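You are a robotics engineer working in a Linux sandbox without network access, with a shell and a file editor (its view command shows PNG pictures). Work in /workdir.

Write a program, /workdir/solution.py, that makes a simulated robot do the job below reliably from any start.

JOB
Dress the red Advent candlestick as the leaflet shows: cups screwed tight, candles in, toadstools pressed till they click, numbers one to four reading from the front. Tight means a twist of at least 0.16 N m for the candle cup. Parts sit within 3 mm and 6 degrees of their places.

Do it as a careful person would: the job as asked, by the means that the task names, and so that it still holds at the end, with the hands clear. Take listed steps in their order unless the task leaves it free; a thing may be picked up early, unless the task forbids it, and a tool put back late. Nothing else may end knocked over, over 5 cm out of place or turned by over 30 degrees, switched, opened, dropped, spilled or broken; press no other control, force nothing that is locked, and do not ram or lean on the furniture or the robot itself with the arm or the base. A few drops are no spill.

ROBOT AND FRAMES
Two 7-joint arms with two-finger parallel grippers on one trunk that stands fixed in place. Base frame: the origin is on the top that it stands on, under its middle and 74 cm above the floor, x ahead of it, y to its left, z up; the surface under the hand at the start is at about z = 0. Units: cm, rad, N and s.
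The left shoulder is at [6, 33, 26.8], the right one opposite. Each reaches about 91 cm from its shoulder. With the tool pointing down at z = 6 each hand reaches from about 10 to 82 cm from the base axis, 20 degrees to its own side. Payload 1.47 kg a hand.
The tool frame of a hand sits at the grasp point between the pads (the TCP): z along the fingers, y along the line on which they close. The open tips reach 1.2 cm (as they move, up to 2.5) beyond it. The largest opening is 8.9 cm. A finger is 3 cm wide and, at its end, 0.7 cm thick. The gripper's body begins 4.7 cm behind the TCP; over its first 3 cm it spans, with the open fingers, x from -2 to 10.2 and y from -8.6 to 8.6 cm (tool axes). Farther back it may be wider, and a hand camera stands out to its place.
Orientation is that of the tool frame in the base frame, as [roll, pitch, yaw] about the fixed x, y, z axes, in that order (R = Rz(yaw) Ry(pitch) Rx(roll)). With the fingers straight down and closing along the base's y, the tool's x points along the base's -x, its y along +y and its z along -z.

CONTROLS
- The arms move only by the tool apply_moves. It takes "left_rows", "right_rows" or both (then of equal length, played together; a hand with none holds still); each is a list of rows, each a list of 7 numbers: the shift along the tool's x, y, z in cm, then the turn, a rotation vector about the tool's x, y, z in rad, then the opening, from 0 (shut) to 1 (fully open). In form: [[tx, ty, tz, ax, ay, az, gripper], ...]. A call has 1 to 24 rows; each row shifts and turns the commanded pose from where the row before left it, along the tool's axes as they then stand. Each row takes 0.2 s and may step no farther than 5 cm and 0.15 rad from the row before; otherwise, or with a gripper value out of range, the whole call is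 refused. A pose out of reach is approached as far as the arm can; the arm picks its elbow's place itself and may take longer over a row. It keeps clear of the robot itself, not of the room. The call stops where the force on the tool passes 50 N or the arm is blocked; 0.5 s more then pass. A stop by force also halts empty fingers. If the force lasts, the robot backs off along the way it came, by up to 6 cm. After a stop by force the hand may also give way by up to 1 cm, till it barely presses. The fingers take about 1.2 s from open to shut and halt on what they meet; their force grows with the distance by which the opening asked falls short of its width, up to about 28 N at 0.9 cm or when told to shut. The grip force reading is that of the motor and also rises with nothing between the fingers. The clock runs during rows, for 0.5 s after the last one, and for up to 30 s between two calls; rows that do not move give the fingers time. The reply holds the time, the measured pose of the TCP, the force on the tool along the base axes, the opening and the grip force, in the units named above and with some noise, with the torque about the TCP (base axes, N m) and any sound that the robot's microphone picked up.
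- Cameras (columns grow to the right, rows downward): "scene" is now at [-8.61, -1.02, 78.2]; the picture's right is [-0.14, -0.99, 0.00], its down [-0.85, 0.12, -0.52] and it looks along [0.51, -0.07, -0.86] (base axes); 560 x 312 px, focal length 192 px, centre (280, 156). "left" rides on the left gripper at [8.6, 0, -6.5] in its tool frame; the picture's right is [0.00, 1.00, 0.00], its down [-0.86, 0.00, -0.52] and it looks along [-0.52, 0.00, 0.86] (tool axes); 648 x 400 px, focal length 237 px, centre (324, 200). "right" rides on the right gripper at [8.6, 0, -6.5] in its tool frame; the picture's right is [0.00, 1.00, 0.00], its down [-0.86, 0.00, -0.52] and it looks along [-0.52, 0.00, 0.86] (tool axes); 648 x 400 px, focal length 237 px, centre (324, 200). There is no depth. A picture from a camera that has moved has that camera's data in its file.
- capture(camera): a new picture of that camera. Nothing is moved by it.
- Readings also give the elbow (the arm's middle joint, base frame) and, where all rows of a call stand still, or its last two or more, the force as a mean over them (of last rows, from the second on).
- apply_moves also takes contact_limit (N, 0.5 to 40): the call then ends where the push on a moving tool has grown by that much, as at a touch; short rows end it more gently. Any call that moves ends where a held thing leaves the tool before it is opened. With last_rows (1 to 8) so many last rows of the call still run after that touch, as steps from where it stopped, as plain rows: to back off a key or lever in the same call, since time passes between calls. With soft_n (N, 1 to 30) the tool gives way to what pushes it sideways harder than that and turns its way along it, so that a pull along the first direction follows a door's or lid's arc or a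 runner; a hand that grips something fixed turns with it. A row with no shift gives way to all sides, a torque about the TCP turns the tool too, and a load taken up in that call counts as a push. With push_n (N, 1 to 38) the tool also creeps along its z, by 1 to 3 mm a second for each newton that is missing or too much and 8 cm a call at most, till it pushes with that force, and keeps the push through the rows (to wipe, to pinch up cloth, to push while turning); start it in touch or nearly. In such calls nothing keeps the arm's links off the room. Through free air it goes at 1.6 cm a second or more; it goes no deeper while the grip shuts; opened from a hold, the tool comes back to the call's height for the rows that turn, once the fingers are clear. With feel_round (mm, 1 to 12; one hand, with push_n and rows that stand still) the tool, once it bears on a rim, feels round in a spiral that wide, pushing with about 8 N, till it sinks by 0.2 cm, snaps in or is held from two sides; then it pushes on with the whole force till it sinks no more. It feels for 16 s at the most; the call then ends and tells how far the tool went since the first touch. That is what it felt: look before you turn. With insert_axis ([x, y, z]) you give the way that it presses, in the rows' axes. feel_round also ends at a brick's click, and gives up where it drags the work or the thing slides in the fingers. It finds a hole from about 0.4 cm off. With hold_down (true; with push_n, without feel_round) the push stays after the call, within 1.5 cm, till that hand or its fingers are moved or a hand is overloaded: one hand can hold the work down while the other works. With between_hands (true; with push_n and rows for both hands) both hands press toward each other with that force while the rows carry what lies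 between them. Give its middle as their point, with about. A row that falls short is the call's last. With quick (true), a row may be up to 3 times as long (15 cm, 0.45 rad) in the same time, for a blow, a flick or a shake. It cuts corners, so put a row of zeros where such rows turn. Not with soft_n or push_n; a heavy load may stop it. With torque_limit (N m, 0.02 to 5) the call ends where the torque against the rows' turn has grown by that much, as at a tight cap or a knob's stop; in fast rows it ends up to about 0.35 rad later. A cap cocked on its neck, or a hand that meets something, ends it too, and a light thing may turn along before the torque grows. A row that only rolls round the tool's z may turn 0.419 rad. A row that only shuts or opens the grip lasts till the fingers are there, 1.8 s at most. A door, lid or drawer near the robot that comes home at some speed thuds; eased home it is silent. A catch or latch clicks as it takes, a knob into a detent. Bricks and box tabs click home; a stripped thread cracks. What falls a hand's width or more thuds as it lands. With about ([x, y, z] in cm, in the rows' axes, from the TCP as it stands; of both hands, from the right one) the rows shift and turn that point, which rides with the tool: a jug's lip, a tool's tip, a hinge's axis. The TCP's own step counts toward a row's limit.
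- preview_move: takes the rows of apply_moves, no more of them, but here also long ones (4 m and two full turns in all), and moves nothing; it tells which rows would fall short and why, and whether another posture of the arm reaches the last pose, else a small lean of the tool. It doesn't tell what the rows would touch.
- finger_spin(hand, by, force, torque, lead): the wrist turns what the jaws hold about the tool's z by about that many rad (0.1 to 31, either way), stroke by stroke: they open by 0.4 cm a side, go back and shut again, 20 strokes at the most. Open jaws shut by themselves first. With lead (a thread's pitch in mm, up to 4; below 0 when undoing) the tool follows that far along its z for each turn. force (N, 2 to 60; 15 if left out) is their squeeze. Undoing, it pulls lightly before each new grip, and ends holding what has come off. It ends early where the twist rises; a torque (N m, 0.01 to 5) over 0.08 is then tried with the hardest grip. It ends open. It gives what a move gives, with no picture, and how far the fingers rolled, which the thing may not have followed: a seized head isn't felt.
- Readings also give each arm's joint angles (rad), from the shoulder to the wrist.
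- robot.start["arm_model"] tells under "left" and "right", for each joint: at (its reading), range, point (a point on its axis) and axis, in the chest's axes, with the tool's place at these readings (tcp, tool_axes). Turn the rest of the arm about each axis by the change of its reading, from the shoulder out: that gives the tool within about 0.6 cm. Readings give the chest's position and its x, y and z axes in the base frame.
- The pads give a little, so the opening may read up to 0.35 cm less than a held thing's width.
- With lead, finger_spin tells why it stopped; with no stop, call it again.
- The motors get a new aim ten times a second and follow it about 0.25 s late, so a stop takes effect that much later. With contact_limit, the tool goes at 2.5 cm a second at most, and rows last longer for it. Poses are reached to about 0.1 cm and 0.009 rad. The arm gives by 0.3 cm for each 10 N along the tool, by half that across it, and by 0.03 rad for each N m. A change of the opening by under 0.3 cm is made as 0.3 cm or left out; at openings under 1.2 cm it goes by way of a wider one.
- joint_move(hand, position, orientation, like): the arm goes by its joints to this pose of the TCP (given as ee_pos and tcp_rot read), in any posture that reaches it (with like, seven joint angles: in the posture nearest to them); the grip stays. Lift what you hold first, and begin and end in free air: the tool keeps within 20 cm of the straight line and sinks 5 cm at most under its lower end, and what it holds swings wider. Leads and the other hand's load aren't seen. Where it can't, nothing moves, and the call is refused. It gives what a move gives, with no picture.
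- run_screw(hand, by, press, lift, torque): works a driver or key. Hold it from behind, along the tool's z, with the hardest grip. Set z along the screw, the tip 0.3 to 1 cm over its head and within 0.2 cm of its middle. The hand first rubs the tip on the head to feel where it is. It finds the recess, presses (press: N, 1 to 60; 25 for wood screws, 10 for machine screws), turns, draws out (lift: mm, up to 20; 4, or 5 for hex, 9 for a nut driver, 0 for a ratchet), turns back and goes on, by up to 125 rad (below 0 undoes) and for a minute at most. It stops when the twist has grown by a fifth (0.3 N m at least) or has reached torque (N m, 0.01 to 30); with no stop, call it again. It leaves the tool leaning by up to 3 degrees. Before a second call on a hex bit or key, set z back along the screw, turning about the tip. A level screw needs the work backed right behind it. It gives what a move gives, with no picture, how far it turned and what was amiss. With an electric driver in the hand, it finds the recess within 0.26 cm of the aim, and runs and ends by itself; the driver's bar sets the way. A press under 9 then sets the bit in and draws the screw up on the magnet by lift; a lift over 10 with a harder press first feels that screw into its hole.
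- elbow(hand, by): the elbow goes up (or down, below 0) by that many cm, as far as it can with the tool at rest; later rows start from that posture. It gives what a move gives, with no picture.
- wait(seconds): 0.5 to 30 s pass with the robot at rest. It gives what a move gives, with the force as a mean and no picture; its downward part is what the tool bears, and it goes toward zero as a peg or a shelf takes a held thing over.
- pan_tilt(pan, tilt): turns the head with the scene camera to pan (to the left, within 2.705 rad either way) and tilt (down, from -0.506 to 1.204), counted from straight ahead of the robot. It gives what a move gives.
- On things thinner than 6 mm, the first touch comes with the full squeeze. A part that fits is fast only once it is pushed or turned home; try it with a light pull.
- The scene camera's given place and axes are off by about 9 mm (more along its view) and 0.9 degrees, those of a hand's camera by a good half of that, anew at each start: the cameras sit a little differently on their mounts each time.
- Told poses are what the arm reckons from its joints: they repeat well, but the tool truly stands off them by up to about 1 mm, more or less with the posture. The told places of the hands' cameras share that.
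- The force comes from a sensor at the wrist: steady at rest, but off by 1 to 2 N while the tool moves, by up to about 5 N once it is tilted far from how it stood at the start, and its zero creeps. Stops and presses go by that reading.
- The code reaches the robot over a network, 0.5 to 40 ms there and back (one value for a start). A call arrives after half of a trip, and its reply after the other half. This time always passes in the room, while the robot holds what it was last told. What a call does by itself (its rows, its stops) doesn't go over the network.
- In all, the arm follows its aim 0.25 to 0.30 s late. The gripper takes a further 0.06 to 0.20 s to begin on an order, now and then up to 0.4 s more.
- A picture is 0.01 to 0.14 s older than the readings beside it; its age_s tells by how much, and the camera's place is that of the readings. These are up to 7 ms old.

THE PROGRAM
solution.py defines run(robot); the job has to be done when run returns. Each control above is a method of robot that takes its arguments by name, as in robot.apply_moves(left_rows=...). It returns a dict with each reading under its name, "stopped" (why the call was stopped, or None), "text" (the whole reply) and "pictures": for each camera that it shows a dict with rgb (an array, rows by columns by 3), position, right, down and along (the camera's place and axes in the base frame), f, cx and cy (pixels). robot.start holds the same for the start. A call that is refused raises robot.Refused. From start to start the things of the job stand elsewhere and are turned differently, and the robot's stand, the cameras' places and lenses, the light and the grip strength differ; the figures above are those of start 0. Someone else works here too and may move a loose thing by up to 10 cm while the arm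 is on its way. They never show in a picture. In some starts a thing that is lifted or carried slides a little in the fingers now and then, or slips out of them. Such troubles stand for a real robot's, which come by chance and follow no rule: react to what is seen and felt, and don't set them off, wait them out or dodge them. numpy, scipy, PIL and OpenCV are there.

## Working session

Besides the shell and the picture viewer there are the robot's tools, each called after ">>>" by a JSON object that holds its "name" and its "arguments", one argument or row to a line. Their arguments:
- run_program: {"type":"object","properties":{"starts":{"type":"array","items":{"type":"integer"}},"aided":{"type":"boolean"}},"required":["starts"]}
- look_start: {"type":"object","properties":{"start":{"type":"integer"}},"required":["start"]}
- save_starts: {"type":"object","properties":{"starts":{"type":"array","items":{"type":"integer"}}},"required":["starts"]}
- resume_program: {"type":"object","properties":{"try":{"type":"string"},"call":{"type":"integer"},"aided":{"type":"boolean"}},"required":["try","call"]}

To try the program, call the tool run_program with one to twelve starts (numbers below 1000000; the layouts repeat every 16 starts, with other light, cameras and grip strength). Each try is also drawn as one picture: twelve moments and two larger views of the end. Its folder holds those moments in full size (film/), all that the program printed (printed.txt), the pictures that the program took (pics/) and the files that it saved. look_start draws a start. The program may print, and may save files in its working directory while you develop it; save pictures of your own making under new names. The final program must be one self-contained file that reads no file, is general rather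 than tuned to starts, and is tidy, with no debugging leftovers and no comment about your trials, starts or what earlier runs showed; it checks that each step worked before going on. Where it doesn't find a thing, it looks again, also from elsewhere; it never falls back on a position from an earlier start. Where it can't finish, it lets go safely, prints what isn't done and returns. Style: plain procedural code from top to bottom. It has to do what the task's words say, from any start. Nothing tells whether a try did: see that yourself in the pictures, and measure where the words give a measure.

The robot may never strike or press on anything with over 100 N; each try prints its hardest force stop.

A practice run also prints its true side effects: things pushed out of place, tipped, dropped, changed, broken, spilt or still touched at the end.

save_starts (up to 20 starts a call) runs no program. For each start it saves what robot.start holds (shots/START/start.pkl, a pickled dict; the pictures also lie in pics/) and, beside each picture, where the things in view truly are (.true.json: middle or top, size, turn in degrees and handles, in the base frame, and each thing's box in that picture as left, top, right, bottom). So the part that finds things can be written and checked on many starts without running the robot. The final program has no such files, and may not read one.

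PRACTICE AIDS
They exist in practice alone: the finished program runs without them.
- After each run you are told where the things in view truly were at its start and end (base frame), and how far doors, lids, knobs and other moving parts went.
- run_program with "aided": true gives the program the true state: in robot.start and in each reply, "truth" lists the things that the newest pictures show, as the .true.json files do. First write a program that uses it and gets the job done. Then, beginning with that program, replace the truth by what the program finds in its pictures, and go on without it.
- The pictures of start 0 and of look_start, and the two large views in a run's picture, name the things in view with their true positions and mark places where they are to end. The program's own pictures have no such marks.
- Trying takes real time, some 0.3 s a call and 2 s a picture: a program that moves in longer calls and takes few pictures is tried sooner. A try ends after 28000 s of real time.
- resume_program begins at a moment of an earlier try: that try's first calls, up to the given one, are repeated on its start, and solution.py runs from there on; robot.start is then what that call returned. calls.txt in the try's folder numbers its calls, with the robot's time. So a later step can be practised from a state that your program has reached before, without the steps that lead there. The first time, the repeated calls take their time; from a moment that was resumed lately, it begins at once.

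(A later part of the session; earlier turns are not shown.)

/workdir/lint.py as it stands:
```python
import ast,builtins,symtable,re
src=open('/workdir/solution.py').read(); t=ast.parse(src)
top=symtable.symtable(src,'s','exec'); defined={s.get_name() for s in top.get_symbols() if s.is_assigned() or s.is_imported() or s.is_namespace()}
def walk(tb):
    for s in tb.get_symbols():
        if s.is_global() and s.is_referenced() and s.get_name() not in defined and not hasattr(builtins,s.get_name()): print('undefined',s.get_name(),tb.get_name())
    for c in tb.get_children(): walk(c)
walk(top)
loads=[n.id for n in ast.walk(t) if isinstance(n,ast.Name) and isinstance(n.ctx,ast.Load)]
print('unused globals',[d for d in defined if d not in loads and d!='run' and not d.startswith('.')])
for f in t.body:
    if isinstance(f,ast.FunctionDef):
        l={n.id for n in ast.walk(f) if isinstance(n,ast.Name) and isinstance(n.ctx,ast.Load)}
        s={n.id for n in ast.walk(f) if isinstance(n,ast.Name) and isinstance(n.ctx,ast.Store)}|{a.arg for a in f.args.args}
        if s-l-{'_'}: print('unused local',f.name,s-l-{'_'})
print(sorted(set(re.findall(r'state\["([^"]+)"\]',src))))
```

>>> {"name": "run_program", "arguments": {
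  "starts": [3,6,10,13,19,22],
  "aided": true
}}

```text
start 3: the program ran to its end; ended at 1209 s after 862 calls; force stops 0; side effects: none; picture: runs/040_start3/film.png
truly, at the start (base frame, cm): candle trough middle [20.7, -7.2, 3.1], turned -75.0 degrees; advent candle middle [39.9, 20.7, 6.9], turned -92.0 degrees; advent candle middle [40.1, 29.2, 6.9], turned -92.0 degrees; advent candle middle [47.4, 20.5, 6.9], turned -92.0 degrees; advent candle middle [47.6, 29.0, 6.9], turned -92.0 degrees; number one sign middle [30.0, -38.5, 4.2], turned -92.0 degrees; number two sign middle [22.8, -29.8, 4.2], turned -92.0 degrees; number three sign middle [22.5, -38.2, 4.2], turned -92.0 degrees; number four sign middle [30.3, -30.0, 4.2], turned -92.0 degrees; candle cup middle [24.4, 21.2, 2.8], turned -92.0 degrees; candle cup middle [25.9, 31.2, 2.8], turned 0.0 degrees; candle cup middle [31.3, 19.2, 2.8], turned 148.0 degrees; candle cup middle [32.1, 29.5, 2.8], turned -92.0 degrees; wooden toadstool middle [38.8, -27.3, 3.6], turned -92.0 degrees; wooden toadstool middle [38.6, -34.3, 3.6], turned -92.0 degrees; wooden toadstool middle [38.4, -41.3, 3.6], turned -92.0 degrees
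truly, at the end (base frame, cm): candle trough middle [20.9, -7.1, 3.1], turned -76.0 degrees; advent candle middle [39.9, 20.7, 6.9], turned -92.0 degrees; advent candle middle [40.2, 29.2, 6.9], turned -92.0 degrees; advent candle middle [47.4, 20.5, 6.9], turned -92.0 degrees; advent candle middle [47.7, 29.0, 6.9], turned -92.0 degrees; number one sign middle [30.0, -38.5, 4.2], turned -92.0 degrees; number two sign middle [22.8, -29.7, 4.2], turned -92.0 degrees; number three sign middle [22.5, -38.2, 4.2], turned -92.0 degrees; number four sign middle [30.3, -30.0, 4.2], turned -92.0 degrees; candle cup middle [19.7, 5.6, 6.3], turned -123.0 degrees; candle cup middle [23.9, -10.7, 6.3], turned 168.0 degrees; candle cup middle [25.9, -18.8, 6.3], turned 84.0 degrees; candle cup middle [21.8, -2.5, 6.3], turned 176.0 degrees; wooden toadstool middle [19.7, -7.4, 5.5], turned -74.0 degrees; wooden toadstool middle [17.6, 0.8, 5.4], turned 47.0 degrees; wooden toadstool middle [21.8, -15.6, 5.5], turned -75.0 degrees
Not done: number one, number two, number three, number four, candle, candle, candle, candle

start 6: the program ran to its end; ended at 1226 s after 893 calls; force stops 0; side effects: none; picture: runs/040_start6/film.png
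truly, at the start (base frame, cm): candle trough middle [31.0, 5.7, 3.1], turned -73.0 degrees; advent candle middle [39.6, 29.0, 6.9], turned -91.0 degrees; advent candle middle [39.7, 37.5, 6.9], turned -91.0 degrees; advent candle middle [47.1, 28.9, 6.9], turned -91.0 degrees; advent candle middle [47.2, 37.4, 6.9], turned -91.0 degrees; number one sign middle [30.9, -30.4, 4.2], turned -91.0 degrees; number two sign middle [23.5, -21.8, 4.2], turned -91.0 degrees; number three sign middle [23.4, -30.3, 4.2], turned -91.0 degrees; number four sign middle [31.0, -21.9, 4.2], turned -91.0 degrees; candle cup middle [24.1, 29.2, 2.8], turned -91.0 degrees; candle cup middle [24.7, 36.9, 2.8], turned 124.0 degrees; candle cup middle [31.6, 29.1, 2.8], turned -91.0 degrees; candle cup middle [31.7, 37.6, 2.8], turned -91.0 degrees; wooden toadstool middle [39.6, -19.0, 3.6], turned -91.0 degrees; wooden toadstool middle [39.7, -23.6, 2.4], turned -4.0 degrees; wooden toadstool middle [39.4, -33.0, 3.6], turned -91.0 degrees
truly, at the end (base frame, cm): candle trough middle [31.1, 5.7, 3.1], turned -73.0 degrees; advent candle middle [39.6, 29.0, 6.9], turned -91.0 degrees; advent candle middle [39.7, 37.5, 6.9], turned -91.0 degrees; advent candle middle [47.1, 28.9, 6.9], turned -91.0 degrees; advent candle middle [47.2, 37.4, 6.9], turned -91.0 degrees; number one sign middle [30.9, -30.4, 4.2], turned -91.0 degrees; number two sign middle [23.5, -21.8, 4.2], turned -91.0 degrees; number three sign middle [23.4, -30.3, 4.2], turned -91.0 degrees; number four sign middle [31.0, -21.9, 4.2], turned -91.0 degrees; candle cup middle [29.4, 18.3, 6.3], turned -76.0 degrees; candle cup middle [34.2, 2.2, 6.3], turned 130.0 degrees; candle cup middle [36.6, -5.8, 6.3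], turned 109.0 degrees; candle cup middle [31.8, 10.3, 6.3], turned -167.0 degrees; wooden toadstool middle [27.5, 13.4, 5.5], turned -76.0 degrees; wooden toadstool middle [32.4, -2.7, 5.4], turned 17.0 degrees; wooden toadstool middle [29.9, 5.3, 5.4], turned -103.0 degrees
Not done: number one, number two, number three, number four, candle, candle, candle, candle

start 10: the program ran to its end; ended at 1123 s after 904 calls; force stops 0; side effects: none; picture: runs/040_start10/film.png
truly, at the start (base frame, cm): candle trough middle [32.5, 4.9, 3.1], turned -137.0 degrees; advent candle middle [39.7, 28.8, 6.9], turned -91.0 degrees; advent candle middle [39.8, 37.3, 6.9], turned -91.0 degrees; advent candle middle [47.2, 28.7, 6.9], turned -91.0 degrees; advent candle middle [47.3, 37.2, 6.9], turned -91.0 degrees; number one sign middle [31.1, -30.6, 4.2], turned -91.0 degrees; number two sign middle [23.7, -22.0, 4.2], turned -91.0 degrees; number three sign middle [23.6, -30.5, 4.2], turned -91.0 degrees; number four sign middle [31.2, -22.1, 4.2], turned -91.0 degrees; candle cup middle [24.2, 29.0, 2.8], turned -91.0 degrees; candle cup middle [24.3, 37.5, 2.8], turned -91.0 degrees; candle cup middle [31.7, 28.9, 2.8], turned -91.0 degrees; candle cup middle [31.8, 37.4, 2.8], turned -91.0 degrees; wooden toadstool middle [39.7, -19.2, 3.6], turned -91.0 degrees; wooden toadstool middle [39.7, -26.2, 3.6], turned -91.0 degrees; wooden toadstool middle [39.6, -33.2, 3.6], turned -91.0 degrees
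truly, at the end (base frame, cm): candle trough middle [32.4, 5.0, 3.1], turned -136.0 degrees; advent candle middle [39.7, 28.8, 6.9], turned -91.0 degrees; advent candle middle [39.8, 37.3, 6.9], turned -91.0 degrees; advent candle middle [47.2, 28.7, 6.9], turned -91.0 degrees; advent candle middle [47.3, 37.2, 6.9], turned -91.0 degrees; number one sign middle [31.1, -30.6, 4.2], turned -91.0 degrees; number two sign middle [23.7, -22.0, 4.2], turned -91.0 degrees; number three sign middle [23.6, -30.5, 4.2], turned -91.0 degrees; number four sign middle [31.2, -22.1, 4.2], turned -91.0 degrees; candle cup middle [42.9, 12.2, 6.3], turned -107.0 degrees; candle cup middle [24.7, -5.2, 6.3], turned 169.0 degrees; candle cup middle [30.8, 0.6, 6.3], turned -96.0 degrees; candle cup middle [36.9, 6.4, 6.3], turned 174.0 degrees; wooden toadstool middle [25.5, 0.0, 5.4], turned 119.0 degrees; wooden toadstool middle [37.7, 11.6, 5.5], turned -91.0 degrees; wooden toadstool middle [31.6, 5.8, 5.5], turned 128.0 degrees
Not done: number one, number two, number three, number four, candle, candle, candle, candle

start 13: the program ran to its end; ended at 1003 s after 752 calls; force stops 0; side effects: none; picture: runs/040_start13/film.png
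truly, at the start (base frame, cm): candle trough middle [26.3, 12.4, 3.1], turned 60.0 degrees; advent candle middle [38.5, 35.1, 6.9], turned -88.0 degrees; advent candle middle [38.3, 43.6, 6.9], turned -88.0 degrees; advent candle middle [46.0, 35.4, 6.9], turned -88.0 degrees; advent candle middle [45.8, 43.9, 6.9], turned -88.0 degrees; number one sign middle [32.4, -24.6, 4.2], turned -88.0 degrees; number two sign middle [24.7, -16.3, 4.2], turned -88.0 degrees; number three sign middle [24.9, -24.8, 4.2], turned -88.0 degrees; number four sign middle [32.1, -16.1, 4.2], turned -88.0 degrees; candle cup middle [30.5, 34.9, 2.8], turned -88.0 degrees; candle cup middle [30.3, 43.4, 2.8], turned -88.0 degrees; wooden toadstool middle [40.5, -12.8, 3.6], turned -88.0 degrees; wooden toadstool middle [40.8, -19.8, 3.6], turned -88.0 degrees; wooden toadstool middle [42.5, -23.9, 2.4], turned 36.0 degrees; black craft board middle [36.3, 9.5, 1.6], turned -88.0 degrees; candlestick leaflet middle [66.4, 2.6, 13.3], turned -89.0 degrees
truly, at the end (base frame, cm): candle trough middle [26.2, 12.6, 3.1], turned 60.0 degrees; advent candle middle [38.5, 35.1, 6.9], turned -88.0 degrees; advent candle middle [38.3, 43.6, 6.9], turned -88.0 degrees; advent candle middle [46.0, 35.4, 6.9], turned -88.0 degrees; advent candle middle [45.8, 43.9, 6.9], turned -88.0 degrees; number one sign middle [32.4, -24.6, 4.2], turned -88.0 degrees; number two sign middle [24.7, -16.3, 4.2], turned -88.0 degrees; number three sign middle [24.9, -24.8, 4.2], turned -88.0 degrees; number four sign middle [32.2, -16.1, 4.2], turned -88.0 degrees; candle cup middle [18.1, 2.7, 6.3], turned -131.0 degrees; candle cup middle [22.3, 9.9, 6.3], turned -178.0 degrees; candle cup middle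 [30.7, 24.5, 6.3], turned -5.0 degrees; candle cup middle [26.5, 17.2, 6.3], turned -113.0 degrees; wooden toadstool middle [27.2, 12.0, 5.5], turned 39.0 degrees; wooden toadstool middle [23.0, 4.7, 5.4], turned -118.0 degrees; wooden toadstool middle [31.3, 19.3, 5.5], turned -8.0 degrees
Not done: number one, number two, number three, number four, candle, candle, candle, candle

start 19: the program ran to its end; ended at 1071 s after 781 calls; force stops 0; side effects: none; picture: runs/040_start19/film.png
truly, at the start (base frame, cm): candle trough middle [20.7, -7.2, 3.1], turned -75.0 degrees; advent candle middle [39.9, 20.7, 6.9], turned -92.0 degrees; advent candle middle [40.1, 29.2, 6.9], turned -92.0 degrees; advent candle middle [47.4, 20.5, 6.9], turned -92.0 degrees; advent candle middle [47.6, 29.0, 6.9], turned -92.0 degrees; number one sign middle [30.0, -38.5, 4.2], turned -92.0 degrees; number two sign middle [22.8, -29.8, 4.2], turned -92.0 degrees; number three sign middle [22.5, -38.2, 4.2], turned -92.0 degrees; number four sign middle [30.3, -30.0, 4.2], turned -92.0 degrees; candle cup middle [24.4, 21.2, 2.8], turned -92.0 degrees; candle cup middle [25.9, 31.2, 2.8], turned 0.0 degrees; candle cup middle [31.3, 19.2, 2.8], turned 148.0 degrees; candle cup middle [32.1, 29.5, 2.8], turned -92.0 degrees; wooden toadstool middle [38.8, -27.3, 3.6], turned -92.0 degrees; wooden toadstool middle [38.6, -34.3, 3.6], turned -92.0 degrees; wooden toadstool middle [38.4, -41.3, 3.6], turned -92.0 degrees
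truly, at the end (base frame, cm): candle trough middle [20.7, -7.2, 3.1], turned -75.0 degrees; advent candle middle [39.9, 20.7, 6.9], turned -92.0 degrees; advent candle middle [40.1, 29.2, 6.9], turned -92.0 degrees; advent candle middle [47.4, 20.5, 6.9], turned -92.0 degrees; advent candle middle [47.6, 29.0, 6.9], turned -92.0 degrees; number one sign middle [30.0, -38.5, 4.2], turned -92.0 degrees; number two sign middle [22.8, -29.7, 4.2], turned -92.0 degrees; number three sign middle [22.5, -38.2, 4.2], turned -92.0 degrees; number four sign middle [30.3, -30.0, 4.2], turned -92.0 degrees; candle cup middle [23.7, -10.7, 6.3], turned 168.0 degrees; candle cup middle [21.6, -2.6, 6.3], turned -75.0 degrees; candle cup middle [19.5, 5.5, 6.3], turned 114.0 degrees; candle cup middle [25.8, -18.9, 6.3], turned 76.0 degrees; wooden toadstool middle [17.4, 0.7, 5.4], turned 17.0 degrees; wooden toadstool middle [21.6, -15.6, 5.5], turned -157.0 degrees; wooden toadstool middle [19.6, -7.5, 5.5], turned 34.0 degrees
Not done: number one, number two, number three, number four, candle, candle, candle, candle

start 22: the program ran to its end; ended at 1191 s after 906 calls; force stops 0; side effects: none; picture: runs/040_start22/film.png
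truly, at the start (base frame, cm): candle trough middle [31.0, 5.7, 3.1], turned -73.0 degrees; advent candle middle [39.6, 29.0, 6.9], turned -91.0 degrees; advent candle middle [39.7, 37.5, 6.9], turned -91.0 degrees; advent candle middle [47.1, 28.9, 6.9], turned -91.0 degrees; advent candle middle [47.2, 37.4, 6.9], turned -91.0 degrees; number one sign middle [30.9, -30.4, 4.2], turned -91.0 degrees; number two sign middle [23.5, -21.8, 4.2], turned -91.0 degrees; number three sign middle [23.4, -30.3, 4.2], turned -91.0 degrees; number four sign middle [31.0, -21.9, 4.2], turned -91.0 degrees; candle cup middle [24.1, 29.2, 2.8], turned -91.0 degrees; candle cup middle [24.7, 36.9, 2.8], turned 124.0 degrees; candle cup middle [31.6, 29.1, 2.8], turned -91.0 degrees; candle cup middle [31.7, 37.6, 2.8], turned -91.0 degrees; wooden toadstool middle [39.6, -19.0, 3.6], turned -91.0 degrees; wooden toadstool middle [39.7, -23.6, 2.4], turned -4.0 degrees; wooden toadstool middle [39.4, -33.0, 3.6], turned -91.0 degrees
truly, at the end (base frame, cm): candle trough middle [31.0, 5.7, 3.1], turned -73.0 degrees; advent candle middle [39.6, 29.0, 6.9], turned -91.0 degrees; advent candle middle [39.7, 37.5, 6.9], turned -91.0 degrees; advent candle middle [47.1, 28.9, 6.9], turned -91.0 degrees; advent candle middle [47.2, 37.4, 6.9], turned -91.0 degrees; number one sign middle [30.9, -30.4, 4.2], turned -91.0 degrees; number two sign middle [23.5, -21.8, 4.2], turned -91.0 degrees; number three sign middle [23.4, -30.3, 4.2], turned -91.0 degrees; number four sign middle [31.0, -21.9, 4.2], turned -91.0 degrees; candle cup middle [29.2, 18.3, 6.3], turned -134.0 degrees; candle cup middle [34.1, 2.3, 6.3], turned -25.0 degrees; candle cup middle [36.6, -5.7, 6.3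], turned -122.0 degrees; candle cup middle [31.7, 10.3, 6.3], turned -164.0 degrees; wooden toadstool middle [27.4, 13.4, 5.4], turned 2.0 degrees; wooden toadstool middle [32.3, -2.6, 5.5], turned -118.0 degrees; wooden toadstool middle [29.9, 5.4, 5.5], turned -30.0 degrees
Not done: number one, number two, number three, number four, candle, candle, candle, candle
```

```bash
cd /workdir && cp -r src src_040 && ./dl.sh 040_* 2>&1 | tail -80; grep "leant on" runs/040_*/log.txt | head; cat mk.sh; wc -l src/*.py
```

```text
== 040_*
Traceback (most recent call last):
  File "<stdin>", line 3, in <module>
FileNotFoundError: [Errno 2] No such file or directory: '/workdir/runs/040_*/log.txt'
runs/040_start19/log.txt:[451 #339]        apply_ l {} [ 25.55 -10.3   10.57] F [-0.7  0.4 -1.4] [-166.    44.4    0.7] op 3.92 q7 1.829 the left forearm leant on something, up to 56 N / hardest press of base, trunk or arm so far: 56 N / stopped in row 23 (left hand): the arm was blocked (forearm on something outside)
runs/040_start19/log.txt:[456 #341]        apply_ l {} [43.5   0.16  7.17] F [-0.4  0.5 -1.5] [137.7 -54.5   0.1] op 3.92 q7 1.325 the left forearm leant on something, up to 11 N / hardest press of base, trunk or arm so far: 56 N
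#!/bin/sh
cd /workdir; cat src/[1-9]_*.py "$@" > solution.py; python -m pyflakes solution.py 2>/dev/null | head; python -c "import ast;ast.parse(open('solution.py').read())"; wc -l solution.py
  136 src/1_head.py
  143 src/2_shapes.py
  204 src/3_see.py
  165 src/4_spot.py
  235 src/5_move.py
  128 src/6_look.py
  452 src/7_work.py
   65 src/dev.py
    2 src/x_a.py
    2 src/x_b.py
    2 src/x_c.py
   37 src/x_drop.py
    1 src/x_n.py
    3 src/x_only.py
    2 src/x_probe.py
   14 src/x_r.py
   11 src/x_survey.py
 1602 total
```

```bash
cd /workdir && ./mk.sh && python lint.py; awk 'length>120' src/[1-7]_*.py; wc solution.py
```

```text
1463 solution.py
unused globals []
['aim', 'board', 'clicked', 'failed_grasps', 'holders', 'laid_down', 'load', 'loose', 'mount', 'opening', 'out_of_reach', 'parked', 'placed', 'reading', 'refuted', 'robot', 'trough']
 1463  8622 69522 solution.py
```

```bash
cd /workdir && cat dl.sh; grep -n "#33[0-9]\]\|#34[0-5]\]" runs/040_start19/log.txt | cut -c1-260; grep -v "^\[" runs/040_start19/log.txt | tail -60 | cut -c1-220
```

```text
#!/bin/sh
# compact log of drop tests
for d in "$@"; do echo "== $d"; python - $d <<'P'
import sys,re
out=[]
for l in open(f'/workdir/runs/{sys.argv[1]}/log.txt'):
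    n=re.search(r'#(\d+)',l); n=n.group(1) if n else ''
    if '=====' in l: out.append('\n'+l.split('===== ')[1].split(' (')[0]+':')
    elif 'DROPPED' in l: out.append(f'DROP#{n}')
    elif 'FAILED' in l: out.append('FAILED')
    elif 'find_parts' in l and out:
        m=re.search(r"missing \[(.*?)\]",l).group(1); out.append('miss' if m else 'found'+''.join(re.findall(r'L(0\.\d+)',l)[-1:]))
    elif 'approach ->' in l:
        m=re.search(r'-> (\w+) (?:\((\d+), (\w+), ([-\d.]+))?',l); out.append(f"{m[1][0]}{m[2]}({m[4]})" if m[2] else 'NOAPPROACH')
    elif 'fitted pick' in l and not out[-1].startswith('t'):
        m=re.search(r'tilt=(\d+) yaw',l); out.append('t'+(m[1] if m else '?'))
    elif re.search(r'(pick|stand_in_block|insert|sits|press_home|put_down|feel_for) ->',l):
        m=re.search(r'(\w+) -> (\w+)',l)
        if m[2]!='True' or m[1] in('stand_in_block','sits','feel_for'): out.append(m[1][:5]+{'True':'+','False':f'-#{n}','None':''}[m[2]])
    elif 'Error' in l or 'blocked' in l or 'passed 50' in l: out.append(l.strip()[-60:])
print(re.sub(r'(miss ){3,}',lambda m:f'miss*{len(m[0])//5} ',' '.join(out)).strip())
P
done
78:[446 #333]    pick -> True left op 3.92 angles [138. -55.  -0.] [0.44 0.   2.75]
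79:[446 #334]       preview l left hand would fall short: row 15, 16, 17, 18, 21, 22 (row 15: joint 1 at its end (1 is at the shoulder); short by 0.5 cm and 0.035 rad; another posture of the arm reaches the last pose)
80:[446 #335]       preview l left hand would fall short: row 14, 15, 16, 17, 18, 20, 21, 22 (row 14: joint 1 at its end (1 is at the shoulder); short by 1.0 cm and 0.07 rad; another posture of the arm reaches the last pose)
81:[446 #336]       preview l left hand would fall short: row 9, 10, 11, 12, 13, 14 (row 9: joint 1 at its end (1 is at the shoulder); short by 1.2 cm and 0.122 rad; no clear posture reaches the last pose from here; it does with t
82:[446 #337]       preview l left hand would fall short: row 11, 12, 13, 14, 15, 16 (row 11: joint 1 at its end (1 is at the shoulder); short by 1.2 cm and 0.14 rad; another posture of the arm reaches the last pose)
83:[451 #339]        apply_ l {} [ 25.55 -10.3   10.57] F [-0.7  0.4 -1.4] [-166.    44.4    0.7] op 3.92 q7 1.829 the left forearm leant on something, up to 56 N / hardest press of base, trunk or arm so far: 56 N / stopped in row 23 (left hand): the arm was b
84:[451 #339]    insert -> False
85:[456 #341]        apply_ l {} [43.5   0.16  7.17] F [-0.4  0.5 -1.5] [137.7 -54.5   0.1] op 3.92 q7 1.325 the left forearm leant on something, up to 11 N / hardest press of base, trunk or arm so far: 56 N
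86:[460 #342]        apply_ l {'contact_limit': 3} [43.59  0.14  4.31] F [-0.6  0.5  0.2] [137.8 -54.6   0.1] op 3.92 q7 1.351 hardest press of base, trunk or arm so far: 56 N / stopped in row 17 (left hand): CONTACT
87:[461 #343]        apply_ l {} [43.59  0.14  4.31] F [-0.7  0.4  0.1] [137.8 -54.6   0.1] op 5.11 q7 1.351 hardest press of base, trunk or arm so far: 56 N
88:[464 #344]        apply_ l {} [43.55  0.17  9.27] F [-0.4  0.4 -0.1] [137.8 -54.5   0.1] op 5.11 q7 1.306 hardest press of base, trunk or arm so far: 56 N
89:[464 #344]    put_down -> None
```

```bash
cd /workdir && cat src/1_head.py src/5_move.py
```

```text
"""Dresses the Advent candlestick in the leaflet's order: cups, toadstools, numbers, candles.

Lengths are in cm, poses are 4 x 4 matrices in the base frame. A part's frame has its origin
in the middle of its lower end and z up its axis. The trough's frame lies in the middle of
its top, with x to the right and y to the back, as seen from its front.
Things are found by matching their outlines to the edges in the pictures.
"""
import cv2
import numpy as np
from scipy.ndimage import gaussian_filter1d
from scipy.optimize import linear_sum_assignment
from scipy.spatial.transform import Rotation

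SIDE = {"left": 1, "right": -1}
FULL_OPENING = 8.88
ELBOW_OUT = [1.4, -0.6, -0.9, 2.3, -0.6, 1.3, 0.0]
UP = np.array([0.0, 0.0, 1.0])
FINGERS_DOWN = np.diag([-1.0, 1.0, -1.0, 1.0])

BOARD_TOP, BOARD_HALF = 0.94, np.array([17, 43])
TROUGH_HEIGHT, TROUGH_HALF = 3.16, np.array([17, 5])
BLOCK_HEIGHT = 1.2
STUDS = [(x, 2.0) for x in (-12.6, -4.2, 4.2, 12.6)]
HOLES = [(x, -1.2) for x in (-8.4, 0.0, 8.4)]
SLOTS = [(x, -3.0) for x in (-12.6, -4.2, 4.2, 12.6)]
NUMBERS = ("number one", "number two", "number three", "number four")
JOBS = [*(("cup", s) for s in STUDS), *(("toadstool", h) for h in HOLES), *zip(NUMBERS, SLOTS),
        *(("candle", s) for s in STUDS)]
SEATED, TIGHT = 0.06, 0.24
HARDEST_PRESS = 39
NO_ROOM = -15

# A part stands "foot" above the board, hidden up to "holder", or lies at one of its "tilts" about x and y. The fingers
# take it where it is "width" wide, their tips "tips" above its lower end; when it lies, at "waist", "girth" wide.
# Above the trough's top, its lower end meets the socket at "mouth", is let go at "rest" and ends at "home".
SIGN = dict(length=6.1, foot=0.2, holder=1.45, width=0.6, tips=2.4, waist=1.65, girth=3.0,
            mouth=0.0, rest=-1.2, home=-1.2,
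            tilts=[(a, 0) for a in range(-90, 91, 18)] + [(0, a) for a in (-121, -105, -93, -76, 76, 93, 105, 121)])
PARTS = {
    "cup": dict(length=3.74, foot=0.0, holder=0.0, width=3.05, tips=1.85, waist=1.47, girth=4.0,
                mouth=1.1, rest=0.38, home=0.0, tilts=((102, 0), (60, 0))),
    "toadstool": dict(length=5.05, foot=0.2, holder=1.38, width=2.95, tips=1.8, waist=3.6, girth=2.95,
                      mouth=0.0, rest=-1.2, home=-1.2, tilts=((92, 0), (73, 0), (122, 0), (157, 0))),
    "candle": dict(length=11.93, foot=0.0, holder=1.7, width=2.2, tips=7.6, waist=7.0, girth=2.2,
                   mouth=3.74, rest=1.58, home=1.58, tilts=((90, 0), (26, 0))),
    **{number: SIGN for number in NUMBERS},
}

# Bounds on the logarithms of red over green and of green over blue, with the board taken for grey,
# and the share of a part that has to lie within them; half of that will do if it is upside down.
COLOURS = {"cup": ((-0.1, 0.6), (0.8, 9), 0.3), "toadstool": ((0.9, -9), (9, 9), 0.55),
           "candle": ((-0.3, -0.3), (0.3, 0.7), 0.4)}

state = {}


# ---------------------------------------------------------------- poses

def frame(place=(0, 0, 0), turn=(0, 0, 0)):
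    """The pose with this place and this rotation vector."""
    pose = np.eye(4)
    pose[:3, :3] = Rotation.from_rotvec(np.array(turn, float)).as_matrix()
    pose[:3, 3] = place
    return pose


def inverse(pose):
    return np.linalg.inv(pose)


def carry(pose, points):
    return np.asarray(points, float) @ pose[:3, :3].T + pose[:3, 3]


def shifted(pose, by):
    pose = pose.copy()
    pose[:3, 3] += by
    return pose


def raised(pose, by):
    return shifted(pose, by * UP)


def turn_of(pose):
    return Rotation.from_matrix(pose[:3, :3]).as_rotvec()


def bearing(v):
    return np.arctan2(v[1], v[0])


def unit(v):
    return v / (np.linalg.norm(v, axis=-1, keepdims=True) + 1e-12)


def tilt_of(pose):
    return np.arccos(np.clip(pose[2, 2], -1, 1))


def upright(pose):
    return pose[2, 2] > 0.975


def upside_down(pose):
    return pose[2, 2] < -0.4


def on_its_head(pose):
    return pose[2, 2] < -0.975


def heading_of(pose):
    """The way that a fallen part points."""
    return bearing(pose[:3, 1 if on_its_head(pose) else 2])


def tool_pose(place, heading, lean=0.0, roll=0.0):
    """Fingers down, the camera looking along heading; lean swings the fingers away from the camera."""
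    pose = frame(place)
    pose[:3, :3] = Rotation.from_euler("ZXY", [heading, roll, -lean]).as_matrix()
    return pose @ FINGERS_DOWN


def tool_angles(pose):
    heading, roll, lean = Rotation.from_matrix((pose @ FINGERS_DOWN)[:3, :3]).as_euler("ZXY")
    return np.array([heading, -lean, roll])


def lattice(xs, ys, zs):
    return np.stack(np.meshgrid(xs, ys, zs), -1).reshape(-1, 3).astype(float)


def grid(reach, step):
    ticks = np.arange(-reach, reach + 0.001, step)
    return lattice(ticks, ticks, [0])


# ---------------------------------------------------------------- moving the arms

def order(name, **arguments):
    reply = getattr(state["robot"], name)(**arguments)
    if "left_ee_pos" in reply:
        state["reading"] = reply
    if any(sound in reply["text"].partition("heard")[2] for sound in ("snap", "click")):
        state["clicked"] = True
    return reply


def reading(hand, name):
    return state["reading"][hand + "_" + name]


def tool(hand):
    pose = frame(reading(hand, "ee_pos"))
    pose[:3, :3] = Rotation.from_euler("xyz", reading(hand, "tcp_rot")).as_matrix()
    return pose


def azimuth(hand, pose):
    """Direction from the shoulder to the wrist."""
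    return bearing(carry(pose, [0, 0, -20]) - [6, 33 * SIDE[hand], 0])


def wrist_angle(hand, pose):
    """About where the last joint stands with the tool in this pose and the elbow up."""
    return (SIDE[hand] * (tool_angles(pose)[0] - azimuth(hand, pose))) % (2 * np.pi) - np.pi


def unwound(hand, pose, joint):
    """The tool's angles, with the heading counted through as the last joint sees it."""
    angles = tool_angles(pose)
    expected = azimuth(hand, pose) + SIDE[hand] * (np.pi + joint)
    angles[0] += 2 * np.pi * np.round((expected - angles[0]) / (2 * np.pi))
    return angles


def rows_through(start, poses, opening):
    rows = []
    for pose in poses:
        step = inverse(start) @ pose
        rows.append([*step[:3, 3].tolist(), *turn_of(step).tolist(), float(opening / FULL_OPENING)])
        start = pose
    return rows


def line(start, end, step=3.0):
    turn = turn_of(inverse(start) @ end)
    way = end[:3, 3] - start[:3, 3]
    count = int(max(1, np.ceil(np.linalg.norm(way) / step), np.ceil(np.linalg.norm(turn) / 0.12)))
    return [shifted(start, way * k / count) @ frame(turn=turn * k / count) for k in range(1, count + 1)]


def sweep(hand, start, end):
    """Poses from start to end that turn the way the wrist can go."""
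    first = unwound(hand, start, reading(hand, "joint angles")[6])
    turn = unwound(hand, end, wrist_angle(hand, end)) - first
    way = end[:3, 3] - start[:3, 3]
    count = int(max(1, np.ceil(np.linalg.norm(way) / 4.4), np.ceil(np.linalg.norm(turn) / 0.125)))
    return [tool_pose(start[:3, 3] + way * k / count, *(first + turn * k / count)) for k in range(1, count + 1)]


def follow(hand, poses, opening=None, **options):
    """Leads the tool through the poses. Returns the reply of the last call made."""
    if opening is not None:
        state["opening"][hand] = opening
    while poses:
        part = (line(state["aim"][hand], poses[0], 4.9)[:-1] + poses)
        part, poses = part[:24], part[24:]
        rows = rows_through(state["aim"][hand], part, state["opening"][hand])
        reply = order("apply_moves", **{hand + "_rows": rows}, **options)
        if reply["stopped"] or "push_n" in options or not arrived(hand, part[-1]):
            state["aim"][hand] = tool(hand)
        else:
            off = inverse(part[-1]) @ tool(hand)
            state["aim"][hand] = part[-1] @ frame(0.4 * off[:3, 3], 0.4 * turn_of(off))
        if reply["stopped"]:
            break
    return reply


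def move(hand, pose, step=3.0, **options):
    return follow(hand, line(state["aim"][hand], pose, step), **options)


def rise(hand, by):
    return move(hand, raised(state["aim"][hand], by), 1.5)


def hold_still(hand, **options):
    return follow(hand, [state["aim"][hand]] * 3, **options)


def set_fingers(hand, opening):
    state["opening"][hand] = opening
    return order("apply_moves", **{hand + "_rows": [[0, 0, 0, 0, 0, 0, float(opening / FULL_OPENING)]]})


def arrived(hand, pose):
    miss = inverse(pose) @ tool(hand)
    return np.linalg.norm(miss[:3, 3]) < 0.4 and np.linalg.norm(turn_of(miss)) < 0.04


def settle_at(hand, pose):
    """Corrects the tool's place until it stands over the pose to about half a millimetre."""
    for _ in range(4):
        reply = follow(hand, line(state["aim"][hand], pose) + [pose])
        if reply["stopped"] or np.linalg.norm((tool(hand) - pose)[:2, 3]) < 0.05 and arrived(hand, pose):
            break
    return arrived(hand, pose)


def holding(hand):
    return state["load"] is not None and reading(hand, "opening") > 0.5 * state["load"]["width"]


# ---------------------------------------------------------------- keeping clear

def socket_pose(socket, height, angle=0.0):
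    return state["trough"] @ frame([*socket, height], angle * UP)


def placed_parts():
    return [{"kind": kind, "pose": socket_pose(socket, PARTS[kind]["home"])} for kind, socket in state["placed"]]


def obstacles(but=None):
    """Points on everything that stands on the board."""
    things = [{"kind": "trough", "pose": state["trough"]}, *state["holders"], *state["loose"], *placed_parts()]
    return np.concatenate([bulk(thing["kind"], thing["pose"]) for thing in things if thing is not but])


def clearance(hand, pose, boxes, points):
    """How far boxes in the tool frame stay from the points and from the leaflet behind the board,
    and how far the forearm, as two balls from the wrist toward the elbow, stays from the points."""
    local = carry(inverse(pose), points)
    local = local[((local > boxes[:, 0].min(0) - 3) & (local < boxes[:, 1].max(0) + 3)).all(1), None]
    beside = np.maximum(boxes[:, 0] - local, local - boxes[:, 1]).max(2)
    x, _, z = carry(inverse(state["board"]) @ pose, box_corners(boxes).reshape(-1, 3)).T
    behind = (BOARD_HALF[0] + 3 + 0.25 * z - x)[z < 30]
    wrist = carry(pose, -24.7 * UP)
    forearm = [wrist, wrist + 10 * unit([20, 55 * SIDE[hand], 33] - wrist)]
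    under = np.linalg.norm(points[:, None] - forearm, axis=2) - [11.3, 12.3]
    return min(room.min(initial=3) for room in (beside, behind, under))


def lowest(pose, boxes):
    return carry(pose, box_corners(boxes))[..., 2].min()


def loaded_hand(hand, opening=None):
    """The hand's boxes, with one more round what it holds and the way that this may slide."""
    boxes = hand_boxes(max(reading(hand, "opening"), opening or 0))
    if not holding(hand):
        return boxes
    points = bulk(state["load"]["kind"], state["load"]["pose"])
    points = np.r_[points, points - 1.8 * state["load"]["pose"][:3, 2]]
    return np.r_[boxes, [[points.min(0), points.max(0)]]]


def route(hand, goal, opening=None):
    """Up, across and down to the goal, as low as lets the hand and its load pass over everything."""
    start, boxes, points = state["aim"][hand], loaded_hand(hand, opening), obstacles()
    for height in np.arange(min(start[2, 3], goal[2, 3], 40), 42, 1.5):
        over_start, over_goal = (raised(p, max(0, height - p[2, 3])) for p in (start, goal))
        across = sweep(hand, over_start, over_goal)
        if all(min(lowest(p, boxes) - BOARD_TOP, clearance(hand, p, boxes, points)) > 1.4
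               for p in [over_start] + across):
            break
    up = line(start, over_start) + [over_start] if height > start[2, 3] + 0.01 else []
    down = [over_goal] + line(over_goal, goal) if height > goal[2, 3] + 0.01 else []
    return up + across + down


def reachable(hand, poses):
    poses = poses[::-1][::len(poses) // 24 + 1][::-1]
    rows = rows_through(state["aim"][hand], poses, state["opening"][hand])
    return "fall short" not in order("preview_move", **{hand + "_rows": rows})["text"]


def swing_to(hand, pose):
    """Goes to the pose by the joints, ending with the elbow outward. Tells whether there is a way."""
    try:
        order("joint_move", hand=hand, position=pose[:3, 3].tolist(), like=ELBOW_OUT,
              orientation=Rotation.from_matrix(pose[:3, :3]).as_euler("xyz").tolist())
    except state["robot"].Refused:
        return False
    state["aim"][hand] = tool(hand)
    return True


def park(hand):
    """Takes the hand out to its side with the elbow outward, a posture that leaves room and reaches close in too.
    A wrist that has flipped over may get back only by way of a leaning tool."""
    heading = 0.85 * np.pi * SIDE[hand]
    rest, *leaning = (tool_pose([27, 50 * SIDE[hand], 55], heading, lean) @ frame(24 * UP) for lean in (0, 0.4, 0.8))
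    if not reachable(hand, route(hand, rest)):
        x, _, z = state["aim"][hand][:3, 3]
        follow(hand, route(hand, shifted(state["aim"][hand], [max(0, 30 - x), 0, max(0, 30 - z)])))
    follow(hand, route(hand, rest))
    if not swing_to(hand, rest) and any(swing_to(hand, pose) for pose in leaning):
        swing_to(hand, rest)
    if arrived(hand, rest):
        state["parked"].add(hand)


def go(hand, goals, above=0.0, opening=None):
    """Goes to stand above the first of the goals that is in reach. Returns that goal, or None."""
    for other in set(SIDE) - state["parked"]:
        if other != hand or reading(hand, "joint angles")[5] < 0 and not holding(hand):
            park(other)
    for last_try in (False, True):
        for goal in goals[:10]:
            poses = route(hand, raised(goal, above), opening)
            if reachable(hand, poses + [goal]):
                state["parked"].discard(hand)
                if follow(hand, poses, opening)["stopped"]:
                    return None
                if arrived(hand, poses[-1]):
                    return goal
        if last_try or not goals or hand in state["parked"]:
            return None
        park(hand)


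def ease(hand, pose, opening, points):
    """How good a place this is for the hand: much room, the wrist well within its range. Below NO_ROOM it is none."""
    boxes = hand_boxes(opening)
    room = min(clearance(hand, pose, boxes, points), lowest(pose, boxes[:4]) - BOARD_TOP - 0.5, 1.2)
    wrist = abs(wrist_angle(hand, pose))
    return room - 3 * (room < 0.12) - 4 * (room < 0) - 20 * (room < -0.3) - 0.1 * wrist - 3 * max(0, wrist - 2.3)
```

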